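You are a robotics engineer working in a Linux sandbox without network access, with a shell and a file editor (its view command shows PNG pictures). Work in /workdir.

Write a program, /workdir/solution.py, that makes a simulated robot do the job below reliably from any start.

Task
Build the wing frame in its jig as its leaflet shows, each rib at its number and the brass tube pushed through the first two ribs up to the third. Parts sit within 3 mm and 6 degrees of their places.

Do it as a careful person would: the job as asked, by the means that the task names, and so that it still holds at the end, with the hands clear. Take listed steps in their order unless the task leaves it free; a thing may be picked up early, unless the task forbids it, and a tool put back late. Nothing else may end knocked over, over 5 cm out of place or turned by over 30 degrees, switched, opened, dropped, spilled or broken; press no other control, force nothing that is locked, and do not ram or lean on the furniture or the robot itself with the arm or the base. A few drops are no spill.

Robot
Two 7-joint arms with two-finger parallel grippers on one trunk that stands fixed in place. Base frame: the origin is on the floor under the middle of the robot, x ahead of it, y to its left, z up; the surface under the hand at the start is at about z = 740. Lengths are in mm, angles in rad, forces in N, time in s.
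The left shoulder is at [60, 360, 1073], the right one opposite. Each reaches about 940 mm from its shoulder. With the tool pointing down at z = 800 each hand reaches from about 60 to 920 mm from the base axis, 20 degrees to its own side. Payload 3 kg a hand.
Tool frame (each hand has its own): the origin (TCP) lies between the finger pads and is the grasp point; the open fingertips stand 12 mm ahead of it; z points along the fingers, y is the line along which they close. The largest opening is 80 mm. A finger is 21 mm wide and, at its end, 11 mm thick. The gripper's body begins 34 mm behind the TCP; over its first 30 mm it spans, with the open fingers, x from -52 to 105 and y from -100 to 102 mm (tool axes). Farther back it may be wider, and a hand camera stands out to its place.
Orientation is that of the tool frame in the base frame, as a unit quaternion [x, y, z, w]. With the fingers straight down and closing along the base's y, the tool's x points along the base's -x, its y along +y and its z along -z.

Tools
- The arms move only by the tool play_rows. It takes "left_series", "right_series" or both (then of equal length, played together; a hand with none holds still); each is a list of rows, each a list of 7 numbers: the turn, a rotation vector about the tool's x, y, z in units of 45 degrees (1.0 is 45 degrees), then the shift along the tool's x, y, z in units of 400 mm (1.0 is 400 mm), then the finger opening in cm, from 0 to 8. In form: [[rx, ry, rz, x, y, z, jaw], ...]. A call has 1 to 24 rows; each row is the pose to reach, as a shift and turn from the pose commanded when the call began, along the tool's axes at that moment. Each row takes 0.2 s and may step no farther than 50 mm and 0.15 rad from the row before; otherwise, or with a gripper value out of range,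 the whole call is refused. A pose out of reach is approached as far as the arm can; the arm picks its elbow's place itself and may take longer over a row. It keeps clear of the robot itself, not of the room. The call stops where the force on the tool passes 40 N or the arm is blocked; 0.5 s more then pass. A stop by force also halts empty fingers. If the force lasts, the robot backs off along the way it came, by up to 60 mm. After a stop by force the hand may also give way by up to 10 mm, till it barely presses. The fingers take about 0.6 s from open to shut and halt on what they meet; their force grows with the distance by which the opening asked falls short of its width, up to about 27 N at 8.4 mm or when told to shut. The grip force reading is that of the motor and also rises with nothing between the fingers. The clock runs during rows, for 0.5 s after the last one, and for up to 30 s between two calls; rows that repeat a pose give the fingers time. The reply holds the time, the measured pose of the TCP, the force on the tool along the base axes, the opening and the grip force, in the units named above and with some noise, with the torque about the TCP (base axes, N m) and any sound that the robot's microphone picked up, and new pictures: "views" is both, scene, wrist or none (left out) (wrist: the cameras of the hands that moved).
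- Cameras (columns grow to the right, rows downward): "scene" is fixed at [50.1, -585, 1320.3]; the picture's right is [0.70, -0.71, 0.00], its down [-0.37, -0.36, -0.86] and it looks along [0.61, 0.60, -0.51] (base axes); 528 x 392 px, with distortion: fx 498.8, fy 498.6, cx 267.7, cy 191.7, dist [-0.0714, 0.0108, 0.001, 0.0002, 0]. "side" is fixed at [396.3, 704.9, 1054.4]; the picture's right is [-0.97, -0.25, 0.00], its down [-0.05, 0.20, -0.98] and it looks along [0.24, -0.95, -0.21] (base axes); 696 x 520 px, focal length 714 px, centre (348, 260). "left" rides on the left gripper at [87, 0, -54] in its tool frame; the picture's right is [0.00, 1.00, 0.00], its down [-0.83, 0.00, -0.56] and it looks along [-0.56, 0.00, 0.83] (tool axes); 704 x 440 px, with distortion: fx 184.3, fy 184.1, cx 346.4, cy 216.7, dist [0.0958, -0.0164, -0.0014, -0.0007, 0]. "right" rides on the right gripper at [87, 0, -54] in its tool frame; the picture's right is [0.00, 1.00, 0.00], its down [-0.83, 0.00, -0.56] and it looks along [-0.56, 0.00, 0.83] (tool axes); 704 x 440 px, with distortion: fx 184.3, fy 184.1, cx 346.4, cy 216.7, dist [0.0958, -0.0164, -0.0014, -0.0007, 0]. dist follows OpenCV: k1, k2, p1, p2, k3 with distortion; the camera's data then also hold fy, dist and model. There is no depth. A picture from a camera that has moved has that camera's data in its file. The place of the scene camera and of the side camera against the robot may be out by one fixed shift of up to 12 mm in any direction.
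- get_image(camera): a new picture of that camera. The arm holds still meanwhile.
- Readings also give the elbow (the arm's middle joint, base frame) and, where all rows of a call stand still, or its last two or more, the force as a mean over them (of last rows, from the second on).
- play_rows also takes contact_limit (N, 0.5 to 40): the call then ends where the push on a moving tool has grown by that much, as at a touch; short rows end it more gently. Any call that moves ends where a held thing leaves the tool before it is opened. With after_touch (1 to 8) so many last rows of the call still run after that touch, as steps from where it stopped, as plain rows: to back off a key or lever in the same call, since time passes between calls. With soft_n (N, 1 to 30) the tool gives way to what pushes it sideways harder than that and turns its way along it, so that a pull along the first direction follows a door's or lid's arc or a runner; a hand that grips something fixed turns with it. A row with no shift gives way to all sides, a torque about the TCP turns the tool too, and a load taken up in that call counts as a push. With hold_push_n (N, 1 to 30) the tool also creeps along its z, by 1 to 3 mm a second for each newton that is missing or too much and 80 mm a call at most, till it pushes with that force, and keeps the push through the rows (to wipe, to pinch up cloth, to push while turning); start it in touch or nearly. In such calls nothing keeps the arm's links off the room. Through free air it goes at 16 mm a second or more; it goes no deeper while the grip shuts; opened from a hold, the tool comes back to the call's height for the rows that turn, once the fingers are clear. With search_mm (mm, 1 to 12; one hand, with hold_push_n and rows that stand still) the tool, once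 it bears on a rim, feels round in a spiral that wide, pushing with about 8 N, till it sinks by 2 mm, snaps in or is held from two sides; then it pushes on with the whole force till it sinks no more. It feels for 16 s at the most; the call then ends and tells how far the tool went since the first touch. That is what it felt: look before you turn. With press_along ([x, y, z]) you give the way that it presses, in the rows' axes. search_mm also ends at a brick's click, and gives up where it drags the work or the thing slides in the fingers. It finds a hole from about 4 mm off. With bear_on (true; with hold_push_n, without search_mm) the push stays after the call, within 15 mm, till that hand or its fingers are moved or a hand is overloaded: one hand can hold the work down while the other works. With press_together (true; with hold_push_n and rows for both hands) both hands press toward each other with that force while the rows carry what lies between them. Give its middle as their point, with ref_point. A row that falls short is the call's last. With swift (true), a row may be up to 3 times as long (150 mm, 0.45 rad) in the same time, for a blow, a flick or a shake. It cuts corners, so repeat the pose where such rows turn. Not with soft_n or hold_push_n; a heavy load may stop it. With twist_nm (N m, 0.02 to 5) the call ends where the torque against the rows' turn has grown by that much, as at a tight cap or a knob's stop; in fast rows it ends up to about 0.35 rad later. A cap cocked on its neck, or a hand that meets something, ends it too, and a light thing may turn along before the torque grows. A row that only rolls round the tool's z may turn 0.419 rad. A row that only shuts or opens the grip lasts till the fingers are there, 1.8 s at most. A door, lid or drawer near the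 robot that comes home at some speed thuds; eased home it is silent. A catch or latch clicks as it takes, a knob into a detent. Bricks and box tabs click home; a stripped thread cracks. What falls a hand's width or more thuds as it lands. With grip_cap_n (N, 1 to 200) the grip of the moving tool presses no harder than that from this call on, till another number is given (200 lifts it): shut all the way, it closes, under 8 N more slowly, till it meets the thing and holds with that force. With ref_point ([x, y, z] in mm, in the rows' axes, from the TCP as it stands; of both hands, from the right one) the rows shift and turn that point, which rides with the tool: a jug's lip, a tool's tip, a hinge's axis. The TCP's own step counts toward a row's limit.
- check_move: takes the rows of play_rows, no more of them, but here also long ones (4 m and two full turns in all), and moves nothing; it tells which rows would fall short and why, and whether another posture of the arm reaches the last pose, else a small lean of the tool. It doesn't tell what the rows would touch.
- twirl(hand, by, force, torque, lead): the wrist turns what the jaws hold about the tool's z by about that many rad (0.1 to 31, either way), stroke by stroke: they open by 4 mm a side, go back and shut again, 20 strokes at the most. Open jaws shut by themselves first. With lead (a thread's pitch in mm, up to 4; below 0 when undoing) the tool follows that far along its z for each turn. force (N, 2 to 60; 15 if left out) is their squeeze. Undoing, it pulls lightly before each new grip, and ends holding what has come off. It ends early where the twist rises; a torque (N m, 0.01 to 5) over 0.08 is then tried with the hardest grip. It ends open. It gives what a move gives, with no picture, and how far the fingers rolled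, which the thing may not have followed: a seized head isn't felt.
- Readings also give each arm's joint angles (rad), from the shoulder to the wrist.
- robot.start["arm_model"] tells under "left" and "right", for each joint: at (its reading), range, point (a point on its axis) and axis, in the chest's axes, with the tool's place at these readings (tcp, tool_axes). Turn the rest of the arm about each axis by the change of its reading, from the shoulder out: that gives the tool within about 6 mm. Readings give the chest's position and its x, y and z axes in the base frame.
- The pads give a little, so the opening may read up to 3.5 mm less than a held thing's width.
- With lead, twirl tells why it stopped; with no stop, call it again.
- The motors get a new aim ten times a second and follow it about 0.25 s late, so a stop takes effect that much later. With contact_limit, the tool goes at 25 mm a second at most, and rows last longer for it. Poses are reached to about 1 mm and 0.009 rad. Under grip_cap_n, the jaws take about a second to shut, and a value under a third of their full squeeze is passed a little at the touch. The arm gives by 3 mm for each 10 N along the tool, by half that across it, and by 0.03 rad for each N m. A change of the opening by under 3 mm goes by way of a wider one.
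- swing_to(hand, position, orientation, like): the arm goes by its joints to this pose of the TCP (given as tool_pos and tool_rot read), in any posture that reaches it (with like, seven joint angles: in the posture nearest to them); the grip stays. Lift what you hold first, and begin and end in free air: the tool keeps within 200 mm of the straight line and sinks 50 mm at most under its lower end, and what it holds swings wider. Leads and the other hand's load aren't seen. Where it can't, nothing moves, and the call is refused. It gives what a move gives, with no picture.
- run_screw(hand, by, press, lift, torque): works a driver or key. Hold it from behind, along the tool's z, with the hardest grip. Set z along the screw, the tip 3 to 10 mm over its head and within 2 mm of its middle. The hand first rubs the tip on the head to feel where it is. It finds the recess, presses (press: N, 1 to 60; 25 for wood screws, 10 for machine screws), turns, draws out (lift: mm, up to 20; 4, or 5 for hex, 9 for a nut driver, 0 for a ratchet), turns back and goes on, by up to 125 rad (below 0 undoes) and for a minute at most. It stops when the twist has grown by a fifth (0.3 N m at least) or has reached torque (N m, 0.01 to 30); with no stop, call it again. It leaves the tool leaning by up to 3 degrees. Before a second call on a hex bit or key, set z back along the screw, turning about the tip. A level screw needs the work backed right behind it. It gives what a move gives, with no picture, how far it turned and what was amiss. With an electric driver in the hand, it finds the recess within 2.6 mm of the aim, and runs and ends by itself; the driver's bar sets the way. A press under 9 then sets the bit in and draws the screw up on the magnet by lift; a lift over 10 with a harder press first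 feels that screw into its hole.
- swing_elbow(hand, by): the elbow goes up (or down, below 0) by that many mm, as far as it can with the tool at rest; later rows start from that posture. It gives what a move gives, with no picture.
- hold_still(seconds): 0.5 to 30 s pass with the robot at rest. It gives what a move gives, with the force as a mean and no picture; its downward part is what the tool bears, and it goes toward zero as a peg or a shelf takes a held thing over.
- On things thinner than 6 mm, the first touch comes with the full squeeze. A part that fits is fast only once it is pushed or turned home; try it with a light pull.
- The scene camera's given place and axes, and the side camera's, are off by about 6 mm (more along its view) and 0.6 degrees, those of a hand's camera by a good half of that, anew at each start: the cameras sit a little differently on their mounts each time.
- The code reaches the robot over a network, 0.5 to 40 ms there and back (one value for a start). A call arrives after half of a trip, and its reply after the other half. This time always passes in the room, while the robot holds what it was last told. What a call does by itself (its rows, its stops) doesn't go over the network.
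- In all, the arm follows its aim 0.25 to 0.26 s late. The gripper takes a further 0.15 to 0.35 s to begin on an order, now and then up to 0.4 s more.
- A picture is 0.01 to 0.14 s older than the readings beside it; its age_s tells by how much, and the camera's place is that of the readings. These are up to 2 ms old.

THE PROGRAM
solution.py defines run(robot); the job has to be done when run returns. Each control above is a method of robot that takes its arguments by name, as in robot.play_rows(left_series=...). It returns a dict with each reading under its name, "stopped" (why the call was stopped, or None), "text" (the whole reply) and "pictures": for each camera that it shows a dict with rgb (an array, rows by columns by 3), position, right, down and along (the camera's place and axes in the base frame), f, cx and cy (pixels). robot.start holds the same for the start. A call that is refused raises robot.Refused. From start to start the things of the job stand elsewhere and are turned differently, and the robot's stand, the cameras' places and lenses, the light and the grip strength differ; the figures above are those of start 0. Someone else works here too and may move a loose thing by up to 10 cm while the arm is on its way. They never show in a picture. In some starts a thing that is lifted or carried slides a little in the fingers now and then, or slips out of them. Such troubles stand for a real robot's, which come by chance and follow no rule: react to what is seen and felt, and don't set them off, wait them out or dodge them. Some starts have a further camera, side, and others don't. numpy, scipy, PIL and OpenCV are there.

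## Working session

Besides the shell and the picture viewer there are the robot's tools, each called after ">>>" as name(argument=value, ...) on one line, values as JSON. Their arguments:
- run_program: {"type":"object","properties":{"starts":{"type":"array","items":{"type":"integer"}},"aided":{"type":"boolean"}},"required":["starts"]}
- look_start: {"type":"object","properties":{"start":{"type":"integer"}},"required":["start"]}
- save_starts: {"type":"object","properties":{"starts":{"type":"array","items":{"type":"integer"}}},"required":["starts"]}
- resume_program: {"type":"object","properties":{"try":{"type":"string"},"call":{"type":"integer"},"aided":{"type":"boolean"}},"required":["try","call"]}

Start 0 reads:
time: 0.0
left_tool_pos: [571.4, 175.8, 984.9]
left_tool_rot: [0.0, 1.0, 0.0, 0.0]
left_ft_force: [0.1, 0.0, -0.2]
left_wrist_torque: [0.02, 0.01, 0.01]
left_finger_gap: 80.1
left_grip_force: 0.0
left_joint angles: [0.211, 0.093, 0.136, 2.192, -0.016, 0.86, 0.358]
left_elbow: [165.2, 325.5, 1377.8]
right_tool_pos: [519.7, -371.7, 1037.0]
right_tool_rot: [0.0, 1.0, 0.0, 0.0]
right_ft_force: [0.0, 0.2, -0.2]
right_wrist_torque: [0.02, 0.01, 0.01]
right_finger_gap: 80.3
right_grip_force: 0.1
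right_joint angles: [-0.023, -0.222, -0.002, 2.41, 0.0, 0.953, -0.024]
right_elbow: [70.5, -356.6, 1400.9]
chest position: [0.1, -0.0, 1073.3]
chest axes: [[1.0, 0.0, 0.0], [0.0, 1.0, 0.0], [0.0, 0.0, 1.0]]
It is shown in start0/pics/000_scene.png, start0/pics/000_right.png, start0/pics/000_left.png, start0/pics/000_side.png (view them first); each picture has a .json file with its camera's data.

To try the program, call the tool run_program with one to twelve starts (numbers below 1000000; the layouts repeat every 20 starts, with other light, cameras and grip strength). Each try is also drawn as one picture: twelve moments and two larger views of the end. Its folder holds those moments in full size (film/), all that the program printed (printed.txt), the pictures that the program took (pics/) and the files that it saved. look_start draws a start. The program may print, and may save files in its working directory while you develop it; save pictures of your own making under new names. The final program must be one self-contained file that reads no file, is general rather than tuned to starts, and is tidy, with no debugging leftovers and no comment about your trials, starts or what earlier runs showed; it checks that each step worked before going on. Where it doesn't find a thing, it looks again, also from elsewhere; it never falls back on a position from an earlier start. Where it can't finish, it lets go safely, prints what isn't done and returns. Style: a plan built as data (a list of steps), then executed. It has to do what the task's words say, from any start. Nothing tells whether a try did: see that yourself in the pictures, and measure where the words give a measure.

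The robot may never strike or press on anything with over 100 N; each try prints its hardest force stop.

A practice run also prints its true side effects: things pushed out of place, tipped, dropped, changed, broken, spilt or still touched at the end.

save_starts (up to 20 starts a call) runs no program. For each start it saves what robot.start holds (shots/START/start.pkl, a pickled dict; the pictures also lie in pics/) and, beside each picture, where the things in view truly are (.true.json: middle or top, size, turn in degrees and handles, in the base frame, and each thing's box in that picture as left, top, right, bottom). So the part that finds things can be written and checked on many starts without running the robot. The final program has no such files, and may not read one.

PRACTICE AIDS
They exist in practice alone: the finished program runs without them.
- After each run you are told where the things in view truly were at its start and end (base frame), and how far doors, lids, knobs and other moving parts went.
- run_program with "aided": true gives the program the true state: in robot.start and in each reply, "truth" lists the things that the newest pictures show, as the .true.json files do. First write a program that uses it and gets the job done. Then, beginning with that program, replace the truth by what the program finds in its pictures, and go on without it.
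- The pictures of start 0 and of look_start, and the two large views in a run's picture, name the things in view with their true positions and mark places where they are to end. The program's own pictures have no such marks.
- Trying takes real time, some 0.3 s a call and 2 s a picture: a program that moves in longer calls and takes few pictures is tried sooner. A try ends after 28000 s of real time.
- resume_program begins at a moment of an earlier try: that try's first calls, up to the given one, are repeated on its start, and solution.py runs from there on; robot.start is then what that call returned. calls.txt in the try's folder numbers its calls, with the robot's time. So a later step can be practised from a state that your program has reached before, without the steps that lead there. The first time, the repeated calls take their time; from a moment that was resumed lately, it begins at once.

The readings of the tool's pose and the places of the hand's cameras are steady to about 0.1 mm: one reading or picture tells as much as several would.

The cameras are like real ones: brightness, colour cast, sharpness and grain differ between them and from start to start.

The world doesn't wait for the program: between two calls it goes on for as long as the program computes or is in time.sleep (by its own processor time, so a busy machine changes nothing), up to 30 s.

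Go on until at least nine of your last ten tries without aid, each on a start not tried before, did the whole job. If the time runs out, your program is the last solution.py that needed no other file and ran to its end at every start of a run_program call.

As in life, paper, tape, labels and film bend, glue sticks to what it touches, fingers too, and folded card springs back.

```bash
cd /workdir; ls -laR . | head -50; cat start0/pics/*.json; nproc; free -g
```

```text
.:
total 16
drwxr-xr-x  4 agent agent 4096 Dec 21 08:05 .
drwxr-xr-x 22 root  root  4096 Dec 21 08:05 ..
drwxr-xr-x  2 agent agent 4096 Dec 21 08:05 pics
drwxr-xr-x  3 agent agent 4096 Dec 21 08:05 start0

./pics:
total 8
drwxr-xr-x 2 agent agent 4096 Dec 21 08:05 .
drwxr-xr-x 4 agent agent 4096 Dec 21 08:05 ..

./start0:
total 12
drwxr-xr-x 3 agent agent 4096 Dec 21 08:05 .
drwxr-xr-x 4 agent agent 4096 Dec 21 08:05 ..
drwxr-xr-x 2 agent agent 4096 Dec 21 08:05 pics

./start0/pics:
total 1640
drwxr-xr-x 2 agent agent   4096 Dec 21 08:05 .
drwxr-xr-x 3 agent agent   4096 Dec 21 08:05 ..
-rw-r--r-- 1 agent agent    269 Jan  1  1970 000_left.json
-rw-r--r-- 1 agent agent 397150 Jan  1  1970 000_left.png
-rw-r--r-- 1 agent agent    276 Jan  1  1970 000_right.json
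-rw-r--r-- 1 agent agent 415985 Jan  1  1970 000_right.png
-rw-r--r-- 1 agent agent    272 Jan  1  1970 000_scene.json
-rw-r--r-- 1 agent agent 336208 Jan  1  1970 000_scene.png
-rw-r--r-- 1 agent agent    197 Jan  1  1970 000_side.json
-rw-r--r-- 1 agent agent 498218 Jan  1  1970 000_side.png
{"position": [485.1, 175.5, 1038.7], "right": [0.0, 1.0, -0.0013], "down": [0.828, 0.0007, 0.5608], "along": [0.5608, -0.0011, -0.828], "f": 184.3, "cx": 346.4, "cy": 216.7, "fy": 184.1, "dist": [0.0958, -0.0164, -0.0014, -0.0007, 0], "model": "radial", "age_s": 0.052}{"position": [432.6, -371.7, 1090.1], "right": [-0.0002, 1.0, -0.0011], "down": [0.8279, 0.0009, 0.5609], "along": [0.5609, -0.0008, -0.8279], "f": 184.3, "cx": 346.4, "cy": 216.7, "fy": 184.1, "dist": [0.0958, -0.0164, -0.0014, -0.0007, 0], "model": "radial", "age_s": 0.048}{"position": [50.1, -585.0, 1320.3], "right": [0.6995, -0.7146, 0.0], "down": [-0.3652, -0.3575, -0.8596], "along": [0.6143, 0.6013, -0.511], "f": 498.8, "cx": 267.7, "cy": 191.7, "fy": 498.6, "dist": [-0.0714, 0.0108, 0.001, 0.0002, 0], "model": "radial", "age_s": 0.026}{"position": [396.3, 704.9, 1054.4], "right": [-0.9682, -0.2502, 0.0], "down": [-0.0524, 0.2028, -0.9778], "along": [0.2447, -0.9467, -0.2094], "f": 714.3, "cx": 348.0, "cy": 260.0, "age_s": 0.034}2
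               total        used        free      shared  buff/cache   available
Mem:               3           0           3           0           0           3
Swap:              0           0           0
```

View /workdir/start0/pics/000_scene.png

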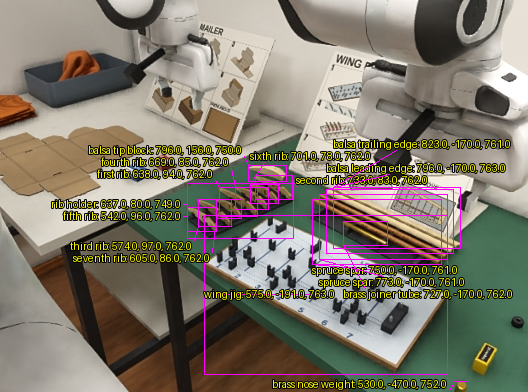

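View /workdir/start0/pics/000_right.png

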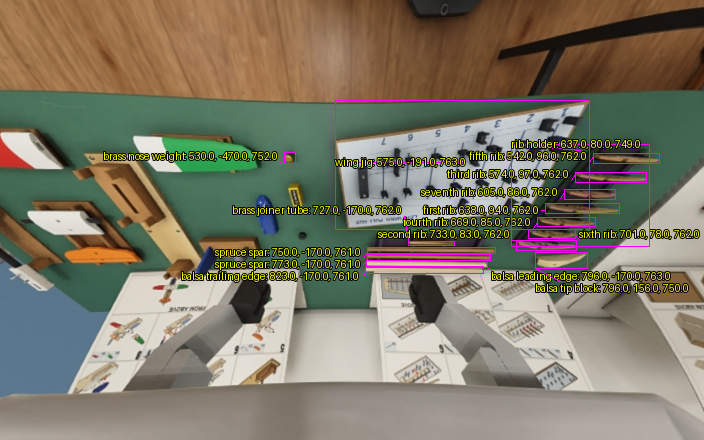

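View /workdir/start0/pics/000_left.png

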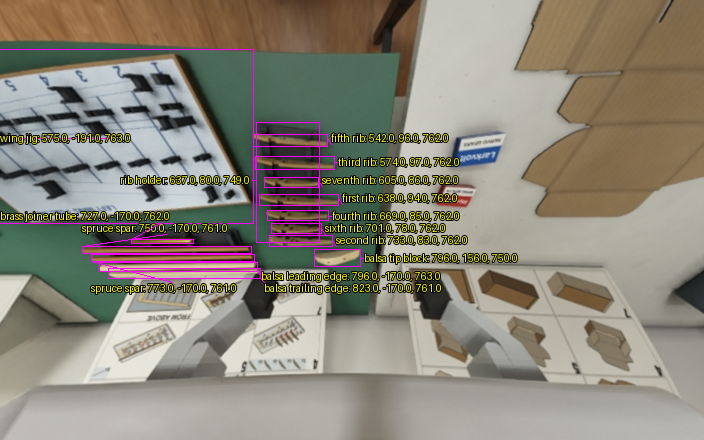

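View /workdir/start0/pics/000_side.png

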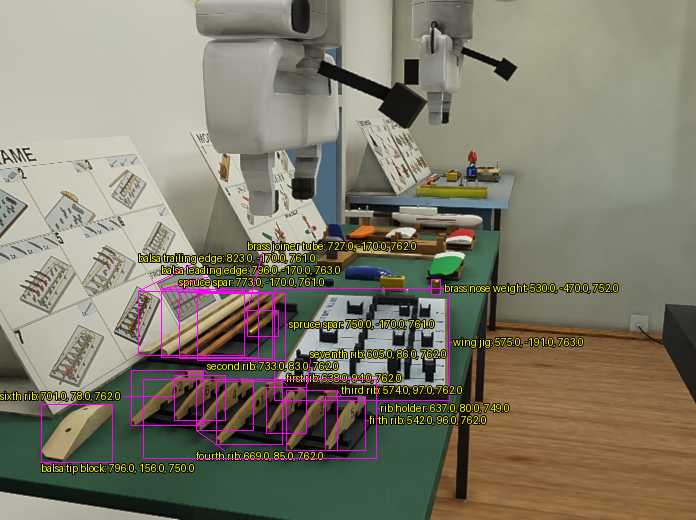

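>>> save_starts(starts=[0,1,2,3,4,5,6,7,8,9,10,11,12,13,14,15,16,17,18,19])

```text
shots/0: start.pkl, pics/000_scene.true.json, pics/000_right.true.json, pics/000_left.true.json, pics/000_side.true.json
shots/1: start.pkl, pics/000_scene.true.json, pics/000_right.true.json, pics/000_left.true.json, pics/000_side.true.json
shots/2: start.pkl, pics/000_scene.true.json, pics/000_right.true.json, pics/000_left.true.json, pics/000_side.true.json
shots/3: start.pkl, pics/000_scene.true.json, pics/000_right.true.json, pics/000_left.true.json, pics/000_side.true.json
shots/4: start.pkl, pics/000_scene.true.json, pics/000_right.true.json, pics/000_left.true.json, pics/000_side.true.json
shots/5: start.pkl, pics/000_scene.true.json, pics/000_right.true.json, pics/000_left.true.json, pics/000_side.true.json
shots/6: start.pkl, pics/000_scene.true.json, pics/000_right.true.json, pics/000_left.true.json, pics/000_side.true.json
shots/7: start.pkl, pics/000_scene.true.json, pics/000_right.true.json, pics/000_left.true.json, pics/000_side.true.json
shots/8: start.pkl, pics/000_scene.true.json, pics/000_right.true.json, pics/000_left.true.json, pics/000_side.true.json
shots/9: start.pkl, pics/000_scene.true.json, pics/000_right.true.json, pics/000_left.true.json, pics/000_side.true.json
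shots/10: start.pkl, pics/000_scene.true.json, pics/000_right.true.json, pics/000_left.true.json, pics/000_side.true.json
shots/11: start.pkl, pics/000_scene.true.json, pics/000_right.true.json, pics/000_left.true.json, pics/000_side.true.json
shots/12: start.pkl, pics/000_scene.true.json, pics/000_right.true.json, pics/000_left.true.json, pics/000_side.true.json
shots/13: start.pkl, pics/000_scene.true.json, pics/000_right.true.json, pics/000_left.true.json, pics/000_side.true.json
shots/14: start.pkl, pics/000_scene.true.json, pics/000_right.true.json, pics/000_left.true.json, pics/000_side.true.json
shots/15: start.pkl, pics/000_scene.true.json, pics/000_right.true.json, pics/000_left.true.json, pics/000_side.true.json
shots/16: start.pkl, pics/000_scene.true.json, pics/000_right.true.json, pics/000_left.true.json, pics/000_side.true.json
shots/17: start.pkl, pics/000_scene.true.json, pics/000_right.true.json, pics/000_left.true.json, pics/000_side.true.json
shots/18: start.pkl, pics/000_scene.true.json, pics/000_right.true.json, pics/000_left.true.json, pics/000_side.true.json
shots/19: start.pkl, pics/000_scene.true.json, pics/000_right.true.json, pics/000_left.true.json, pics/000_side.true.json
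```

```bash
cd /workdir; ls shots/0 shots/0/pics; cat shots/0/pics/000_right.true.json; echo; python3 -c "
import pickle
s=pickle.load(open('shots/0/start.pkl','rb'))
for k,v in s.items():
    if k=='pictures':
        for c,p in v.items(): print(c,{a:(b if a!='rgb' else b.shape) for a,b in p.items()})
    else: print(k,v)
"; python3 -V; pip list 2>/dev/null
```

```text
shots/0:
pics
start.pkl

shots/0/pics:
000_left.json
000_left.png
000_left.true.json
000_right.json
000_right.png
000_right.true.json
000_scene.json
000_scene.png
000_scene.true.json
000_side.json
000_side.png
000_side.true.json
{"time_s": 0.0, "things": [{"name": "wing jig", "centre": [575.0, -191.0, 763.0], "size": [374.0, 192.0, 47.0], "yaw": -83.0, "tilt": 0, "foot_top_z": [740.0, 787.0], "box": [335, 100, 589, 229]}, {"name": "first rib", "centre": [638.0, 94.0, 762.0], "size": [4.0, 132.0, 20.0], "yaw": -6.0, "tilt": 0, "foot_top_z": [752.0, 772.0], "box": [545, 203, 619, 213]}, {"name": "second rib", "centre": [733.0, 83.0, 762.0], "size": [4.0, 124.0, 20.0], "yaw": -6.0, "tilt": 0, "foot_top_z": [752.0, 772.0], "box": [516, 240, 576, 250]}, {"name": "third rib", "centre": [574.0, 97.0, 762.0], "size": [4.0, 116.0, 20.0], "yaw": -6.0, "tilt": 0, "foot_top_z": [752.0, 772.0], "box": [575, 172, 646, 182]}, {"name": "fourth rib", "centre": [669.0, 85.0, 762.0], "size": [4.0, 108.0, 20.0], "yaw": -6.0, "tilt": 0, "foot_top_z": [752.0, 772.0], "box": [537, 217, 595, 226]}, {"name": "fifth rib", "centre": [542.0, 96.0, 762.0], "size": [4.0, 100.0, 20.0], "yaw": -6.0, "tilt": 0, "foot_top_z": [752.0, 772.0], "box": [593, 153, 659, 163]}, {"name": "sixth rib", "centre": [701.0, 78.0, 762.0], "size": [4.0, 92.0, 20.0], "yaw": -6.0, "tilt": 0, "foot_top_z": [752.0, 772.0], "box": [528, 229, 575, 238]}, {"name":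 "seventh rib", "centre": [605.0, 86.0, 762.0], "size": [4.0, 84.0, 20.0], "yaw": -6.0, "tilt": 0, "foot_top_z": [752.0, 772.0], "box": [564, 189, 615, 199]}, {"name": "spruce spar", "centre": [750.0, -170.0, 761.0], "size": [294.0, 8.0, 6.0], "yaw": -90.0, "tilt": 0, "foot_top_z": [758.0, 764.0], "box": [367, 247, 495, 253]}, {"name": "spruce spar", "centre": [773.0, -170.0, 761.0], "size": [294.0, 8.0, 6.0], "yaw": -90.0, "tilt": 0, "foot_top_z": [758.0, 764.0], "box": [367, 254, 490, 260]}, {"name": "balsa leading edge", "centre": [796.0, -170.0, 763.0], "size": [294.0, 8.0, 10.0], "yaw": -90.0, "tilt": 0, "foot_top_z": [758.0, 768.0], "box": [366, 260, 487, 267]}, {"name": "balsa trailing edge", "centre": [823.0, -170.0, 761.0], "size": [294.0, 16.0, 6.0], "yaw": -90.0, "tilt": 0, "foot_top_z": [758.0, 763.0], "box": [365, 266, 483, 273]}, {"name": "brass joiner tube", "centre": [727.0, -170.0, 762.0], "size": [100.0, 8.0, 8.0], "yaw": -90.0, "tilt": 0, "foot_top_z": [758.0, 766.0], "box": [408, 241, 454, 245]}, {"name": "balsa tip block", "centre": [796.0, 156.0, 750.0], "size": [30.0, 103.0, 20.0], "yaw": 8.0, "tilt": 0, "foot_top_z": [740.0, 760.0], "box": [535, 252, 587, 268]}, {"name": "rib holder", "centre": [637.0, 80.0, 749.0], "size": [220.0, 86.0, 19.0], "yaw": -6.0, "tilt": 0, "foot_top_z": [740.0, 759.0], "box": [511, 144, 649, 246]}, {"name": "brass nose weight", "centre": [530.0, -470.0, 752.0], "size": [14.0, 14.0, 24.0], "yaw": -90.0, "tilt": 0, "foot_top_z": [740.0, 764.0], "box": [284, 152, 295, 163]}]}
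stopped None
text time: 0.0
left_tool_pos: [571.4, 175.8, 984.9]
left_tool_rot: [0.0, 1.0, 0.0, 0.0]
left_ft_force: [0.1, 0.0, -0.2]
left_wrist_torque: [0.02, 0.01, 0.01]
left_finger_gap: 80.1
left_grip_force: 0.0
left_joint angles: [0.211, 0.093, 0.136, 2.192, -0.016, 0.86, 0.358]
left_elbow: [165.2, 325.5, 1377.8]
right_tool_pos: [519.7, -371.7, 1037.0]
right_tool_rot: [0.0, 1.0, 0.0, 0.0]
right_ft_force: [0.0, 0.2, -0.2]
right_wrist_torque: [0.02, 0.01, 0.01]
right_finger_gap: 80.3
right_grip_force: 0.1
right_joint angles: [-0.023, -0.222, -0.002, 2.41, 0.0, 0.953, -0.024]
right_elbow: [70.5, -356.6, 1400.9]
chest position: [0.1, -0.0, 1073.3]
chest axes: [[1.0, 0.0, 0.0], [0.0, 1.0, 0.0], [0.0, 0.0, 1.0]]
time 0.0
left_tool_pos [571.4, 175.8, 984.9]
left_tool_rot [0.0, 1.0, 0.0, 0.0]
left_ft_force [0.1, 0.0, -0.2]
left_wrist_torque [0.02, 0.01, 0.01]
left_finger_gap 80.1
left_grip_force 0.0
left_joint angles [0.211, 0.093, 0.136, 2.192, -0.016, 0.86, 0.358]
left_elbow [165.2, 325.5, 1377.8]
right_tool_pos [519.7, -371.7, 1037.0]
right_tool_rot [0.0, 1.0, 0.0, 0.0]
right_ft_force [0.0, 0.2, -0.2]
right_wrist_torque [0.02, 0.01, 0.01]
right_finger_gap 80.3
right_grip_force 0.1
right_joint angles [-0.023, -0.222, -0.002, 2.41, 0.0, 0.953, -0.024]
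right_elbow [70.5, -356.6, 1400.9]
chest position [0.1, -0.0, 1073.3]
chest axes [[1.0, 0.0, 0.0], [0.0, 1.0, 0.0], [0.0, 0.0, 1.0]]
scene {'position': array([  50.1, -585. , 1320.3]), 'right': array([ 0.6995, -0.7146,  0.    ]), 'down': array([-0.3652, -0.3575, -0.8596]), 'along': array([ 0.6143,  0.6013, -0.511 ]), 'f': 498.8, 'cx': 267.7, 'cy': 191.7, 'fy': 498.6, 'dist': array([-0.0714,  0.0108,  0.001 ,  0.0002,  0.    ]), 'model': 'radial', 'age_s': 0.026, 'rgb': (392, 528, 3)}
right {'position': array([ 432.6, -371.7, 1090.1]), 'right': array([-2.0e-04,  1.0e+00, -1.1e-03]), 'down': array([0.8279, 0.0009, 0.5609]), 'along': array([ 5.609e-01, -8.000e-04, -8.279e-01]), 'f': 184.3, 'cx': 346.4, 'cy': 216.7, 'fy': 184.1, 'dist': array([ 0.0958, -0.0164, -0.0014, -0.0007,  0.    ]), 'model': 'radial', 'age_s': 0.048, 'rgb': (440, 704, 3)}
left {'position': array([ 485.1,  175.5, 1038.7]), 'right': array([ 0.    ,  1.    , -0.0013]), 'down': array([8.280e-01, 7.000e-04, 5.608e-01]), 'along': array([ 0.5608, -0.0011, -0.828 ]), 'f': 184.3, 'cx': 346.4, 'cy': 216.7, 'fy': 184.1, 'dist': array([ 0.0958, -0.0164, -0.0014, -0.0007,  0.    ]), 'model': 'radial', 'age_s': 0.052, 'rgb': (440, 704, 3)}
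side {'position': array([ 396.3,  704.9, 1054.4]), 'right': array([-0.9682, -0.2502,  0.    ]), 'down': array([-0.0524,  0.2028, -0.9778]), 'along': array([ 0.2447, -0.9467, -0.2094]), 'f': 714.3, 'cx': 348.0, 'cy': 260.0, 'age_s': 0.034, 'rgb': (520, 696, 3)}
arm_model {'left': {'at': [0.21101, 0.0918, 0.13614, 2.19126, -0.01641, 0.85957, 0.35762], 'range': [[-2.86234, 2.86234], [-1.72788, 1.72788], [-2.86234, 2.86234], [0.10472, 3.03687], [-2.86234, 2.86234], [-0.57596, 3.12414], [-3.64774, 2.07694]], 'point': [[60.0, 360.0, 0.0], [60.0, 360.0, 0.0], [88.3, 353.9, 314.7], [165.5, 325.9, 307.2], [489.0, 206.6, 119.0], [489.0, 206.6, 119.0], [571.4, 175.8, 12.0]], 'axis': [[0.0, 0.0, -1.0], [0.2095, 0.9778, 0.0], [-0.0896, 0.0192, -0.9958], [0.3398, 0.9404, -0.0124], [-0.7096, 0.265, 0.6528], [0.3498, 0.9368, 0.0], [0.0001, 0.0, 1.0]], 'slides': [False, False, False, False, False, False, False], 'tcp': [571.4, 175.8, -88.0], 'tool_axes': [[-1.0, -0.0002, 0.0001], [-0.0002, 1.0, 0.0], [-0.0001, 0.0, -1.0]]}, 'right': {'at': [-0.02356, -0.22113, -0.00209, 2.4103, -0.00052, 0.9526, -0.02531], 'range': [[-2.86234, 2.86234], [-1.72788, 1.72788], [-2.86234, 2.86234], [0.10472, 3.03687], [-2.86234, 2.86234], [-0.57596, 3.12414], [-3.64774, 2.07694]], 'point': [[60.0, -360.0, 0.0], [60.0, -360.0, 0.0], [-9.3, -358.4, 308.3], [71.2, -360.4, 326.4], [431.8, -369.6, 171.0], [431.8, -369.6, 171.0], [519.7, -371.8, 64.0]], 'axis': [[0.0, 0.0, 1.0], [0.0236, 0.9997, 0.0], [-0.2193, 0.0052, 0.9757], [0.0255, 0.9997, 0.0004], [0.8146, -0.0206, -0.5797], [0.0252, 0.9997, 0.0], [-0.0002, 0.0, -1.0]], 'slides': [False, False, False, False, False, False, False], 'tcp': [519.7, -371.8, -36.0], 'tool_axes': [[-1.0, 0.0, 0.0002], [0.0, 1.0, 0.0], [-0.0002, 0.0, -1.0]]}}
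Python 3.13.15
```

```bash
cd /workdir; python3 -c "
import json,glob,pickle
for s in range(20):
    T={}
    for f in glob.glob(f'shots/{s}/pics/*.true.json'):
        for t in json.load(open(f))['things']:
            T[(t['name'],tuple(t['centre']))]=t
    st=pickle.load(open(f'shots/{s}/start.pkl','rb'))
    print('=====',s, st['left_tool_pos'],st['right_tool_pos'],st['chest position'],list(st['pictures']), st['pictures']['left']['f'],st['pictures']['left']['rgb'].shape, st['pictures']['scene']['position'])
    for k in sorted(T):
        t=T[k]
        print('  ',t['name'],t['centre'],t['size'],t['yaw'],t['foot_top_z'])
" > all.txt; grep -E "=====|jig|holder|tip|leading|tube" all.txt; python3 -c "
import numpy, scipy, cv2, PIL; print(numpy.__version__, scipy.__version__, cv2.__version__, PIL.__version__)
import matplotlib"; python3 -c "import torch"; python3 -c "import sklearn"; which gcc g++
```

```text
===== 0 [571.4, 175.8, 984.9] [519.7, -371.7, 1037.0] [0.1, -0.0, 1073.3] ['scene', 'right', 'left', 'side'] 184.3 (440, 704, 3) [  50.1 -585.  1320.3]
   balsa leading edge [796.0, -170.0, 763.0] [294.0, 8.0, 10.0] -90.0 [758.0, 768.0]
   balsa tip block [796.0, 156.0, 750.0] [30.0, 103.0, 20.0] 8.0 [740.0, 760.0]
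   brass joiner tube [727.0, -170.0, 762.0] [100.0, 8.0, 8.0] -90.0 [758.0, 766.0]
   rib holder [637.0, 80.0, 749.0] [220.0, 86.0, 19.0] -6.0 [740.0, 759.0]
   wing jig [575.0, -191.0, 763.0] [374.0, 192.0, 47.0] -83.0 [740.0, 787.0]
===== 1 [570.3, 304.3, 1029.9] [591.0, -246.8, 1032.8] [-0.0, -0.0, 1073.1] ['scene', 'right', 'left', 'side'] 184.3 (440, 704, 3) [ 938.4 -403.1 1552.4]
   balsa leading edge [846.0, -70.0, 763.0] [294.0, 8.0, 10.0] -90.0 [758.0, 768.0]
   balsa tip block [823.0, 250.0, 750.0] [30.0, 103.0, 20.0] 17.0 [740.0, 760.0]
   brass joiner tube [755.0, -15.0, 744.0] [100.0, 8.0, 8.0] 91.0 [740.0, 748.0]
   rib holder [636.0, 216.0, 749.0] [220.0, 86.0, 19.0] -8.0 [740.0, 759.0]
   wing jig [639.0, -70.0, 763.0] [374.0, 192.0, 47.0] -90.0 [740.0, 787.0]
===== 2 [480.9, 63.8, 1014.4] [469.5, -287.2, 982.8] [0.1, -0.1, 1073.0] ['scene', 'right', 'left', 'side'] 184.3 (440, 704, 3) [ 570.8  548.7 1417.1]
   balsa leading edge [746.0, -220.0, 763.0] [294.0, 8.0, 10.0] -90.0 [758.0, 768.0]
   balsa tip block [721.0, 39.0, 750.0] [30.0, 103.0, 20.0] -15.0 [740.0, 760.0]
   brass joiner tube [677.0, -220.0, 762.0] [100.0, 8.0, 8.0] -90.0 [758.0, 766.0]
   rib holder [538.0, 79.0, 749.0] [220.0, 86.0, 19.0] -16.0 [740.0, 759.0]
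   wing jig [539.0, -220.0, 763.0] [374.0, 192.0, 47.0] -90.0 [740.0, 787.0]
===== 3 [612.3, 258.6, 1062.4] [646.2, -250.2, 1057.9] [-0.1, 0.0, 1072.9] ['scene', 'right', 'left', 'side'] 184.3 (440, 704, 3) [ 916.5  614.8 1335.6]
   balsa leading edge [831.0, -109.0, 763.0] [294.0, 8.0, 10.0] -90.0 [758.0, 768.0]
   balsa tip block [809.0, 211.0, 750.0] [30.0, 103.0, 20.0] 21.0 [740.0, 760.0]
   brass joiner tube [762.0, -108.0, 762.0] [100.0, 8.0, 8.0] -90.0 [758.0, 766.0]
   rib holder [643.0, 184.0, 749.0] [220.0, 86.0, 19.0] -10.0 [740.0, 759.0]
   wing jig [639.0, -120.0, 763.0] [374.0, 192.0, 47.0] -90.0 [740.0, 787.0]
===== 4 [610.1, 188.9, 1019.5] [571.7, -302.5, 1057.3] [0.1, 0.1, 1073.0] ['scene', 'right', 'left', 'side'] 184.3 (440, 704, 3) [ 160.2 -661.7 1395.7]
   balsa leading edge [742.0, -175.0, 763.0] [294.0, 8.0, 10.0] -88.0 [758.0, 768.0]
   balsa tip block [738.0, 89.0, 750.0] [30.0, 103.0, 20.0] -13.0 [740.0, 760.0]
   brass joiner tube [673.0, -177.0, 762.0] [100.0, 8.0, 8.0] -88.0 [758.0, 766.0]
   rib holder [553.0, 155.0, 749.0] [220.0, 86.0, 19.0] 9.0 [740.0, 759.0]
   wing jig [539.0, -170.0, 763.0] [374.0, 192.0, 47.0] -90.0 [740.0, 787.0]
===== 5 [643.5, 224.4, 1076.4] [572.4, -333.5, 1021.9] [-0.1, 0.0, 1073.1] ['scene', 'right', 'left', 'side'] 184.3 (440, 704, 3) [  60.8 -517.3 1369.1]
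   balsa leading edge [790.0, -132.0, 763.0] [294.0, 8.0, 10.0] -88.0 [758.0, 768.0]
   balsa tip block [788.0, 216.0, 750.0] [30.0, 103.0, 20.0] -2.0 [740.0, 760.0]
   brass joiner tube [721.0, -134.0, 762.0] [100.0, 8.0, 8.0] -88.0 [758.0, 766.0]
   wing jig [589.0, -120.0, 763.0] [374.0, 192.0, 47.0] -90.0 [740.0, 787.0]
===== 6 [487.5, 308.8, 1045.1] [642.7, -202.6, 1038.3] [0.0, -0.2, 1073.0] ['scene', 'right', 'left', 'side'] 184.3 (440, 704, 3) [ 181.4 -587.5 1356.9]
   balsa leading edge [737.0, -54.0, 763.0] [294.0, 8.0, 10.0] -92.0 [758.0, 768.0]
   balsa tip block [720.0, 199.0, 750.0] [30.0, 103.0, 20.0] -17.0 [740.0, 760.0]
   brass joiner tube [668.0, -51.0, 762.0] [100.0, 8.0, 8.0] -92.0 [758.0, 766.0]
   rib holder [550.0, 238.0, 749.0] [220.0, 86.0, 19.0] 1.0 [740.0, 759.0]
   wing jig [539.0, -70.0, 763.0] [374.0, 192.0, 47.0] -90.0 [740.0, 787.0]
===== 7 [617.2, 164.5, 984.5] [598.9, -349.8, 1046.5] [-0.0, 0.0, 1073.1] ['scene', 'right', 'left', 'side'] 184.3 (440, 704, 3) [ 786.  -598.2 1527.8]
   balsa leading edge [787.0, -178.0, 763.0] [294.0, 8.0, 10.0] -88.0 [758.0, 768.0]
   balsa tip block [765.0, 101.0, 750.0] [30.0, 103.0, 20.0] 9.0 [740.0, 760.0]
   brass joiner tube [718.0, -181.0, 762.0] [100.0, 8.0, 8.0] -88.0 [758.0, 766.0]
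   rib holder [604.0, 130.0, 749.0] [220.0, 86.0, 19.0] -18.0 [740.0, 759.0]
   wing jig [589.0, -170.0, 763.0] [374.0, 192.0, 47.0] -90.0 [740.0, 787.0]
===== 8 [568.6, 252.1, 1003.6] [565.7, -283.5, 1082.8] [-0.1, -0.1, 1073.1] ['scene', 'right', 'left', 'side'] 184.3 (440, 704, 3) [ 835.5  456.7 1525.2]
   balsa leading edge [787.0, -102.0, 763.0] [294.0, 8.0, 10.0] -90.0 [758.0, 768.0]
   balsa tip block [793.0, 183.0, 750.0] [30.0, 103.0, 20.0] 3.0 [740.0, 760.0]
   brass joiner tube [718.0, -80.0, 760.0] [100.0, 8.0, 8.0] 87.0 [744.0, 775.0]
   rib holder [615.0, 189.0, 749.0] [220.0, 86.0, 19.0] 4.0 [740.0, 759.0]
   wing jig [589.0, -120.0, 763.0] [374.0, 192.0, 47.0] -90.0 [740.0, 787.0]
===== 9 [651.8, 170.6, 1015.8] [518.3, -412.3, 1003.4] [-0.0, -0.2, 1073.1] ['scene', 'right', 'left', 'side'] 184.3 (440, 704, 3) [ 807.7 -709.9 1459.3]
   balsa leading edge [796.0, -220.0, 763.0] [294.0, 8.0, 10.0] -90.0 [758.0, 768.0]
   balsa tip block [780.0, 89.0, 750.0] [30.0, 103.0, 20.0] 21.0 [740.0, 760.0]
   brass joiner tube [727.0, -220.0, 762.0] [100.0, 8.0, 8.0] -90.0 [758.0, 766.0]
   wing jig [589.0, -220.0, 763.0] [374.0, 192.0, 47.0] -90.0 [740.0, 787.0]
===== 10 [591.9, 346.1, 1054.1] [533.4, -241.7, 1001.6] [0.1, -0.0, 1073.0] ['scene', 'right', 'left', 'side'] 184.3 (440, 704, 3) [ 707.1 -439.6 1587.7]
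   balsa leading edge [791.0, -57.0, 763.0] [294.0, 8.0, 10.0] -92.0 [758.0, 768.0]
   balsa tip block [766.0, 167.0, 750.0] [30.0, 103.0, 20.0] 8.0 [740.0, 760.0]
   brass joiner tube [722.0, -55.0, 762.0] [100.0, 8.0, 8.0] -92.0 [758.0, 766.0]
   wing jig [589.0, -70.0, 763.0] [374.0, 192.0, 47.0] -90.0 [740.0, 787.0]
===== 11 [582.2, 111.5, 1075.1] [588.3, -365.6, 1021.6] [0.0, -0.2, 1073.0] ['scene', 'right', 'left', 'side'] 184.3 (440, 704, 3) [ 879.9 -712.1 1884.1]
   balsa leading edge [782.0, -216.0, 763.0] [294.0, 8.0, 10.0] -89.0 [758.0, 768.0]
   balsa tip block [769.0, 108.0, 750.0] [30.0, 103.0, 20.0] -17.0 [740.0, 760.0]
   brass joiner tube [713.0, -217.0, 762.0] [100.0, 8.0, 8.0] -89.0 [758.0, 766.0]
   wing jig [589.0, -220.0, 763.0] [374.0, 192.0, 47.0] -90.0 [740.0, 787.0]
===== 12 [580.1, 116.9, 1015.0] [578.5, -379.0, 1086.8] [0.0, 0.0, 1073.2] ['scene', 'right', 'left', 'side'] 184.3 (440, 704, 3) [ 946.1 -841.  1773.8]
   balsa leading edge [834.0, -204.0, 763.0] [294.0, 8.0, 10.0] -92.0 [758.0, 768.0]
   balsa tip block [852.0, 85.0, 750.0] [30.0, 103.0, 20.0] -3.0 [740.0, 760.0]
   brass joiner tube [765.0, -202.0, 762.0] [100.0, 8.0, 8.0] -92.0 [758.0, 766.0]
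   rib holder [669.0, 81.0, 749.0] [220.0, 86.0, 19.0] -16.0 [740.0, 759.0]
   wing jig [639.0, -220.0, 763.0] [374.0, 192.0, 47.0] -90.0 [740.0, 787.0]
===== 13 [588.2, 257.0, 1010.3] [548.0, -303.8, 1012.3] [-0.2, 0.2, 1073.1] ['scene', 'right', 'left', 'side'] 184.3 (440, 704, 3) [ 911.1  434.5 1518.5]
   balsa leading edge [796.0, -170.0, 763.0] [294.0, 8.0, 10.0] -90.0 [758.0, 768.0]
   balsa tip block [770.0, 46.0, 750.0] [30.0, 103.0, 20.0] -5.0 [740.0, 760.0]
   brass joiner tube [714.0, -96.0, 754.0] [100.0, 8.0, 8.0] -104.0 [739.0, 768.0]
   wing jig [589.0, -170.0, 763.0] [374.0, 192.0, 47.0] -90.0 [740.0, 787.0]
===== 14 [585.2, 214.8, 1049.6] [583.8, -330.4, 1016.7] [-0.2, 0.1, 1072.9] ['scene', 'right', 'left', 'side'] 184.3 (440, 704, 3) [ 920.8 -534.1 1503.2]
   balsa leading edge [843.0, -123.0, 763.0] [294.0, 8.0, 10.0] -91.0 [758.0, 768.0]
   balsa tip block [830.0, 137.0, 750.0] [30.0, 103.0, 20.0] 13.0 [740.0, 760.0]
   brass joiner tube [774.0, -122.0, 762.0] [100.0, 8.0, 8.0] -91.0 [758.0, 766.0]
   wing jig [639.0, -120.0, 763.0] [374.0, 192.0, 47.0] -90.0 [740.0, 787.0]
===== 15 [555.3, 262.0, 1069.7] [622.9, -278.3, 1054.6] [0.0, -0.0, 1073.0] ['scene', 'right', 'left', 'side'] 184.3 (440, 704, 3) [ 752.5  566.2 1439.8]
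   balsa leading edge [735.0, -117.0, 763.0] [294.0, 8.0, 10.0] -89.0 [758.0, 768.0]
   balsa tip block [724.0, 203.0, 750.0] [30.0, 103.0, 20.0] 5.0 [740.0, 760.0]
   brass joiner tube [666.0, -119.0, 762.0] [100.0, 8.0, 8.0] -89.0 [758.0, 766.0]
   rib holder [577.0, 159.0, 749.0] [220.0, 86.0, 19.0] 1.0 [740.0, 759.0]
   wing jig [539.0, -120.0, 763.0] [374.0, 192.0, 47.0] -90.0 [740.0, 787.0]
===== 16 [550.7, 100.7, 1030.9] [474.1, -316.3, 1042.1] [0.0, -0.2, 1072.9] ['scene', 'right', 'left', 'side'] 184.3 (440, 704, 3) [  102.  -1404.   1676.6]
   balsa leading edge [846.0, -220.0, 763.0] [294.0, 8.0, 10.0] -90.0 [758.0, 768.0]
   balsa tip block [842.0, 1.0, 750.0] [30.0, 103.0, 20.0] -10.0 [740.0, 760.0]
   brass joiner tube [755.0, -282.0, 744.0] [100.0, 8.0, 8.0] 86.0 [739.0, 749.0]
   rib holder [675.0, 39.0, 749.0] [220.0, 86.0, 19.0] -1.0 [740.0, 759.0]
   wing jig [639.0, -220.0, 763.0] [374.0, 192.0, 47.0] -90.0 [740.0, 787.0]
===== 17 [620.5, 155.3, 1026.3] [504.2, -233.7, 1010.4] [-0.0, 0.0, 1073.0] ['scene', 'right', 'left', 'side'] 184.3 (440, 704, 3) [ 813.5 -919.5 1667.4]
   balsa leading edge [740.0, -151.0, 763.0] [294.0, 8.0, 10.0] -91.0 [758.0, 768.0]
   balsa tip block [729.0, 102.0, 750.0] [30.0, 103.0, 20.0] 3.0 [740.0, 760.0]
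   brass joiner tube [671.0, -149.0, 762.0] [100.0, 8.0, 8.0] -91.0 [758.0, 766.0]
   rib holder [550.0, 132.0, 749.0] [220.0, 86.0, 19.0] 20.0 [740.0, 759.0]
   wing jig [539.0, -170.0, 763.0] [374.0, 192.0, 47.0] -90.0 [740.0, 787.0]
===== 18 [508.7, 146.2, 1020.3] [474.0, -236.0, 1029.2] [0.1, -0.1, 1073.0] ['scene', 'right', 'left', 'side'] 184.3 (440, 704, 3) [ 862.6 -656.2 1853.3]
   balsa leading edge [746.0, -120.0, 763.0] [294.0, 8.0, 10.0] -90.0 [758.0, 768.0]
   balsa tip block [724.0, 183.0, 750.0] [30.0, 103.0, 20.0] 7.0 [740.0, 760.0]
   brass joiner tube [677.0, -120.0, 762.0] [100.0, 8.0, 8.0] -90.0 [758.0, 766.0]
   rib holder [562.0, 174.0, 749.0] [220.0, 86.0, 19.0] -7.0 [740.0, 759.0]
   wing jig [539.0, -120.0, 763.0] [374.0, 192.0, 47.0] -90.0 [740.0, 787.0]
===== 19 [457.7, 239.5, 1077.0] [581.2, -214.0, 1079.3] [-0.1, 0.0, 1073.1] ['scene', 'right', 'left', 'side'] 184.3 (440, 704, 3) [ 549.8  528.4 1563.1]
   balsa leading edge [832.0, -67.0, 763.0] [294.0, 8.0, 10.0] -89.0 [758.0, 768.0]
   balsa tip block [828.0, 266.0, 750.0] [30.0, 103.0, 20.0] -2.0 [740.0, 760.0]
   brass joiner tube [763.0, -68.0, 762.0] [100.0, 8.0, 8.0] -89.0 [758.0, 766.0]
   wing jig [639.0, -70.0, 763.0] [374.0, 192.0, 47.0] -90.0 [740.0, 787.0]
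2.3.5 1.16.1 4.12.0 12.3.0Traceback (most recent call last):
  File "<string>", line 3, in <module>
    import matplotlib
ModuleNotFoundError: No module named 'matplotlib'
Traceback (most recent call last):
  File "<string>", line 1, in <module>
    import torch
ModuleNotFoundError: No module named 'torch'
Traceback (most recent call last):
  File "<string>", line 1, in <module>
    import sklearn
ModuleNotFoundError: No module named 'sklearn'
which: no gcc in (/usr/local/sbin:/usr/local/bin:/usr/sbin:/usr/bin:/sbin:/bin)
which: no g++ in (/usr/local/sbin:/usr/local/bin:/usr/sbin:/usr/bin:/sbin:/bin)
```

```bash
cd /workdir; python3 -c "
from PIL import Image
import pickle
for s in (0,):
    st=pickle.load(open(f'shots/{s}/start.pkl','rb'))
    for c in st['pictures']:
        im=Image.fromarray(st['pictures'][c]['rgb']); im.resize((im.width*2,im.height*2),Image.LANCZOS).save(f'pics/s{s}_{c}.png')
"; sed -n 1,60p all.txt
```

```text
===== 0 [571.4, 175.8, 984.9] [519.7, -371.7, 1037.0] [0.1, -0.0, 1073.3] ['scene', 'right', 'left', 'side'] 184.3 (440, 704, 3) [  50.1 -585.  1320.3]
   balsa leading edge [796.0, -170.0, 763.0] [294.0, 8.0, 10.0] -90.0 [758.0, 768.0]
   balsa tip block [796.0, 156.0, 750.0] [30.0, 103.0, 20.0] 8.0 [740.0, 760.0]
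   balsa trailing edge [823.0, -170.0, 761.0] [294.0, 16.0, 6.0] -90.0 [758.0, 763.0]
   brass joiner tube [727.0, -170.0, 762.0] [100.0, 8.0, 8.0] -90.0 [758.0, 766.0]
   brass nose weight [530.0, -470.0, 752.0] [14.0, 14.0, 24.0] -90.0 [740.0, 764.0]
   fifth rib [542.0, 96.0, 762.0] [4.0, 100.0, 20.0] -6.0 [752.0, 772.0]
   first rib [638.0, 94.0, 762.0] [4.0, 132.0, 20.0] -6.0 [752.0, 772.0]
   fourth rib [669.0, 85.0, 762.0] [4.0, 108.0, 20.0] -6.0 [752.0, 772.0]
   rib holder [637.0, 80.0, 749.0] [220.0, 86.0, 19.0] -6.0 [740.0, 759.0]
   second rib [733.0, 83.0, 762.0] [4.0, 124.0, 20.0] -6.0 [752.0, 772.0]
   seventh rib [605.0, 86.0, 762.0] [4.0, 84.0, 20.0] -6.0 [752.0, 772.0]
   sixth rib [701.0, 78.0, 762.0] [4.0, 92.0, 20.0] -6.0 [752.0, 772.0]
   spruce spar [750.0, -170.0, 761.0] [294.0, 8.0, 6.0] -90.0 [758.0, 764.0]
   spruce spar [773.0, -170.0, 761.0] [294.0, 8.0, 6.0] -90.0 [758.0, 764.0]
   third rib [574.0, 97.0, 762.0] [4.0, 116.0, 20.0] -6.0 [752.0, 772.0]
   wing jig [575.0, -191.0, 763.0] [374.0, 192.0, 47.0] -83.0 [740.0, 787.0]
===== 1 [570.3, 304.3, 1029.9] [591.0, -246.8, 1032.8] [-0.0, -0.0, 1073.1] ['scene', 'right', 'left', 'side'] 184.3 (440, 704, 3) [ 938.4 -403.1 1552.4]
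   balsa leading edge [846.0, -70.0, 763.0] [294.0, 8.0, 10.0] -90.0 [758.0, 768.0]
   balsa tip block [823.0, 250.0, 750.0] [30.0, 103.0, 20.0] 17.0 [740.0, 760.0]
   balsa trailing edge [873.0, -70.0, 761.0] [294.0, 16.0, 6.0] -90.0 [758.0, 763.0]
   brass joiner tube [755.0, -15.0, 744.0] [100.0, 8.0, 8.0] 91.0 [740.0, 748.0]
   brass nose weight [580.0, -370.0, 752.0] [14.0, 14.0, 24.0] -90.0 [740.0, 764.0]
   fifth rib [542.0, 237.0, 762.0] [4.0, 100.0, 20.0] -8.0 [752.0, 772.0]
   first rib [638.0, 231.0, 762.0] [4.0, 132.0, 20.0] -8.0 [752.0, 772.0]
   fourth rib [669.0, 221.0, 762.0] [4.0, 108.0, 20.0] -8.0 [752.0, 772.0]
   rib holder [636.0, 216.0, 749.0] [220.0, 86.0, 19.0] -8.0 [740.0, 759.0]
   second rib [733.0, 216.0, 762.0] [4.0, 124.0, 20.0] -8.0 [752.0, 772.0]
   seventh rib [605.0, 224.0, 762.0] [4.0, 84.0, 20.0] -8.0 [752.0, 772.0]
   sixth rib [700.0, 212.0, 762.0] [4.0, 92.0, 20.0] -8.0 [752.0, 772.0]
   spruce spar [800.0, -70.0, 761.0] [294.0, 8.0, 6.0] -90.0 [758.0, 764.0]
   spruce spar [823.0, -70.0, 761.0] [294.0, 8.0, 6.0] -90.0 [758.0, 764.0]
   third rib [574.0, 236.0, 762.0] [4.0, 116.0, 20.0] -8.0 [752.0, 772.0]
   wing jig [639.0, -70.0, 763.0] [374.0, 192.0, 47.0] -90.0 [740.0, 787.0]
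===== 2 [480.9, 63.8, 1014.4] [469.5, -287.2, 982.8] [0.1, -0.1, 1073.0] ['scene', 'right', 'left', 'side'] 184.3 (440, 704, 3) [ 570.8  548.7 1417.1]
   balsa leading edge [746.0, -220.0, 763.0] [294.0, 8.0, 10.0] -90.0 [758.0, 768.0]
   balsa tip block [721.0, 39.0, 750.0] [30.0, 103.0, 20.0] -15.0 [740.0, 760.0]
   balsa trailing edge [773.0, -220.0, 761.0] [294.0, 16.0, 6.0] -90.0 [758.0, 763.0]
   brass joiner tube [677.0, -220.0, 762.0] [100.0, 8.0, 8.0] -90.0 [758.0, 766.0]
   brass nose weight [480.0, -520.0, 752.0] [14.0, 14.0, 24.0] -90.0 [740.0, 764.0]
   fifth rib [447.0, 112.0, 762.0] [4.0, 100.0, 20.0] -16.0 [752.0, 772.0]
   first rib [542.0, 94.0, 762.0] [4.0, 132.0, 20.0] -16.0 [752.0, 772.0]
   fourth rib [571.0, 79.0, 762.0] [4.0, 108.0, 20.0] -16.0 [752.0, 772.0]
   rib holder [538.0, 79.0, 749.0] [220.0, 86.0, 19.0] -16.0 [740.0, 759.0]
   second rib [634.0, 66.0, 762.0] [4.0, 124.0, 20.0] -16.0 [752.0, 772.0]
   seventh rib [508.0, 91.0, 762.0] [4.0, 84.0, 20.0] -16.0 [752.0, 772.0]
   sixth rib [601.0, 67.0, 762.0] [4.0, 92.0, 20.0] -16.0 [752.0, 772.0]
   spruce spar [700.0, -220.0, 761.0] [294.0, 8.0, 6.0] -90.0 [758.0, 764.0]
   spruce spar [723.0, -220.0, 761.0] [294.0, 8.0, 6.0] -90.0 [758.0, 764.0]
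   third rib [479.0, 107.0, 762.0] [4.0, 116.0, 20.0] -16.0 [752.0, 772.0]
   wing jig [539.0, -220.0, 763.0] [374.0, 192.0, 47.0] -90.0 [740.0, 787.0]
===== 3 [612.3, 258.6, 1062.4] [646.2, -250.2, 1057.9] [-0.1, 0.0, 1072.9] ['scene', 'right', 'left', 'side'] 184.3 (440, 704, 3) [ 916.5  614.8 1335.6]
   balsa leading edge [831.0, -109.0, 763.0] [294.0, 8.0, 10.0] -90.0 [758.0, 768.0]
   balsa tip block [809.0, 211.0, 750.0] [30.0, 103.0, 20.0] 21.0 [740.0, 760.0]
   balsa trailing edge [858.0, -109.0, 761.0] [294.0, 16.0, 6.0] -90.0 [758.0, 763.0]
   brass joiner tube [762.0, -108.0, 762.0] [100.0, 8.0, 8.0] -90.0 [758.0, 766.0]
   fifth rib [550.0, 208.0, 762.0] [4.0, 100.0, 20.0] -10.0 [752.0, 772.0]
   first rib [646.0, 199.0, 762.0] [4.0, 132.0, 20.0] -10.0 [752.0, 772.0]
   fourth rib [676.0, 187.0, 762.0] [4.0, 108.0, 20.0] -10.0 [752.0, 772.0]
   rib holder [643.0, 184.0, 749.0] [220.0, 86.0, 19.0] -10.0 [740.0, 759.0]
```

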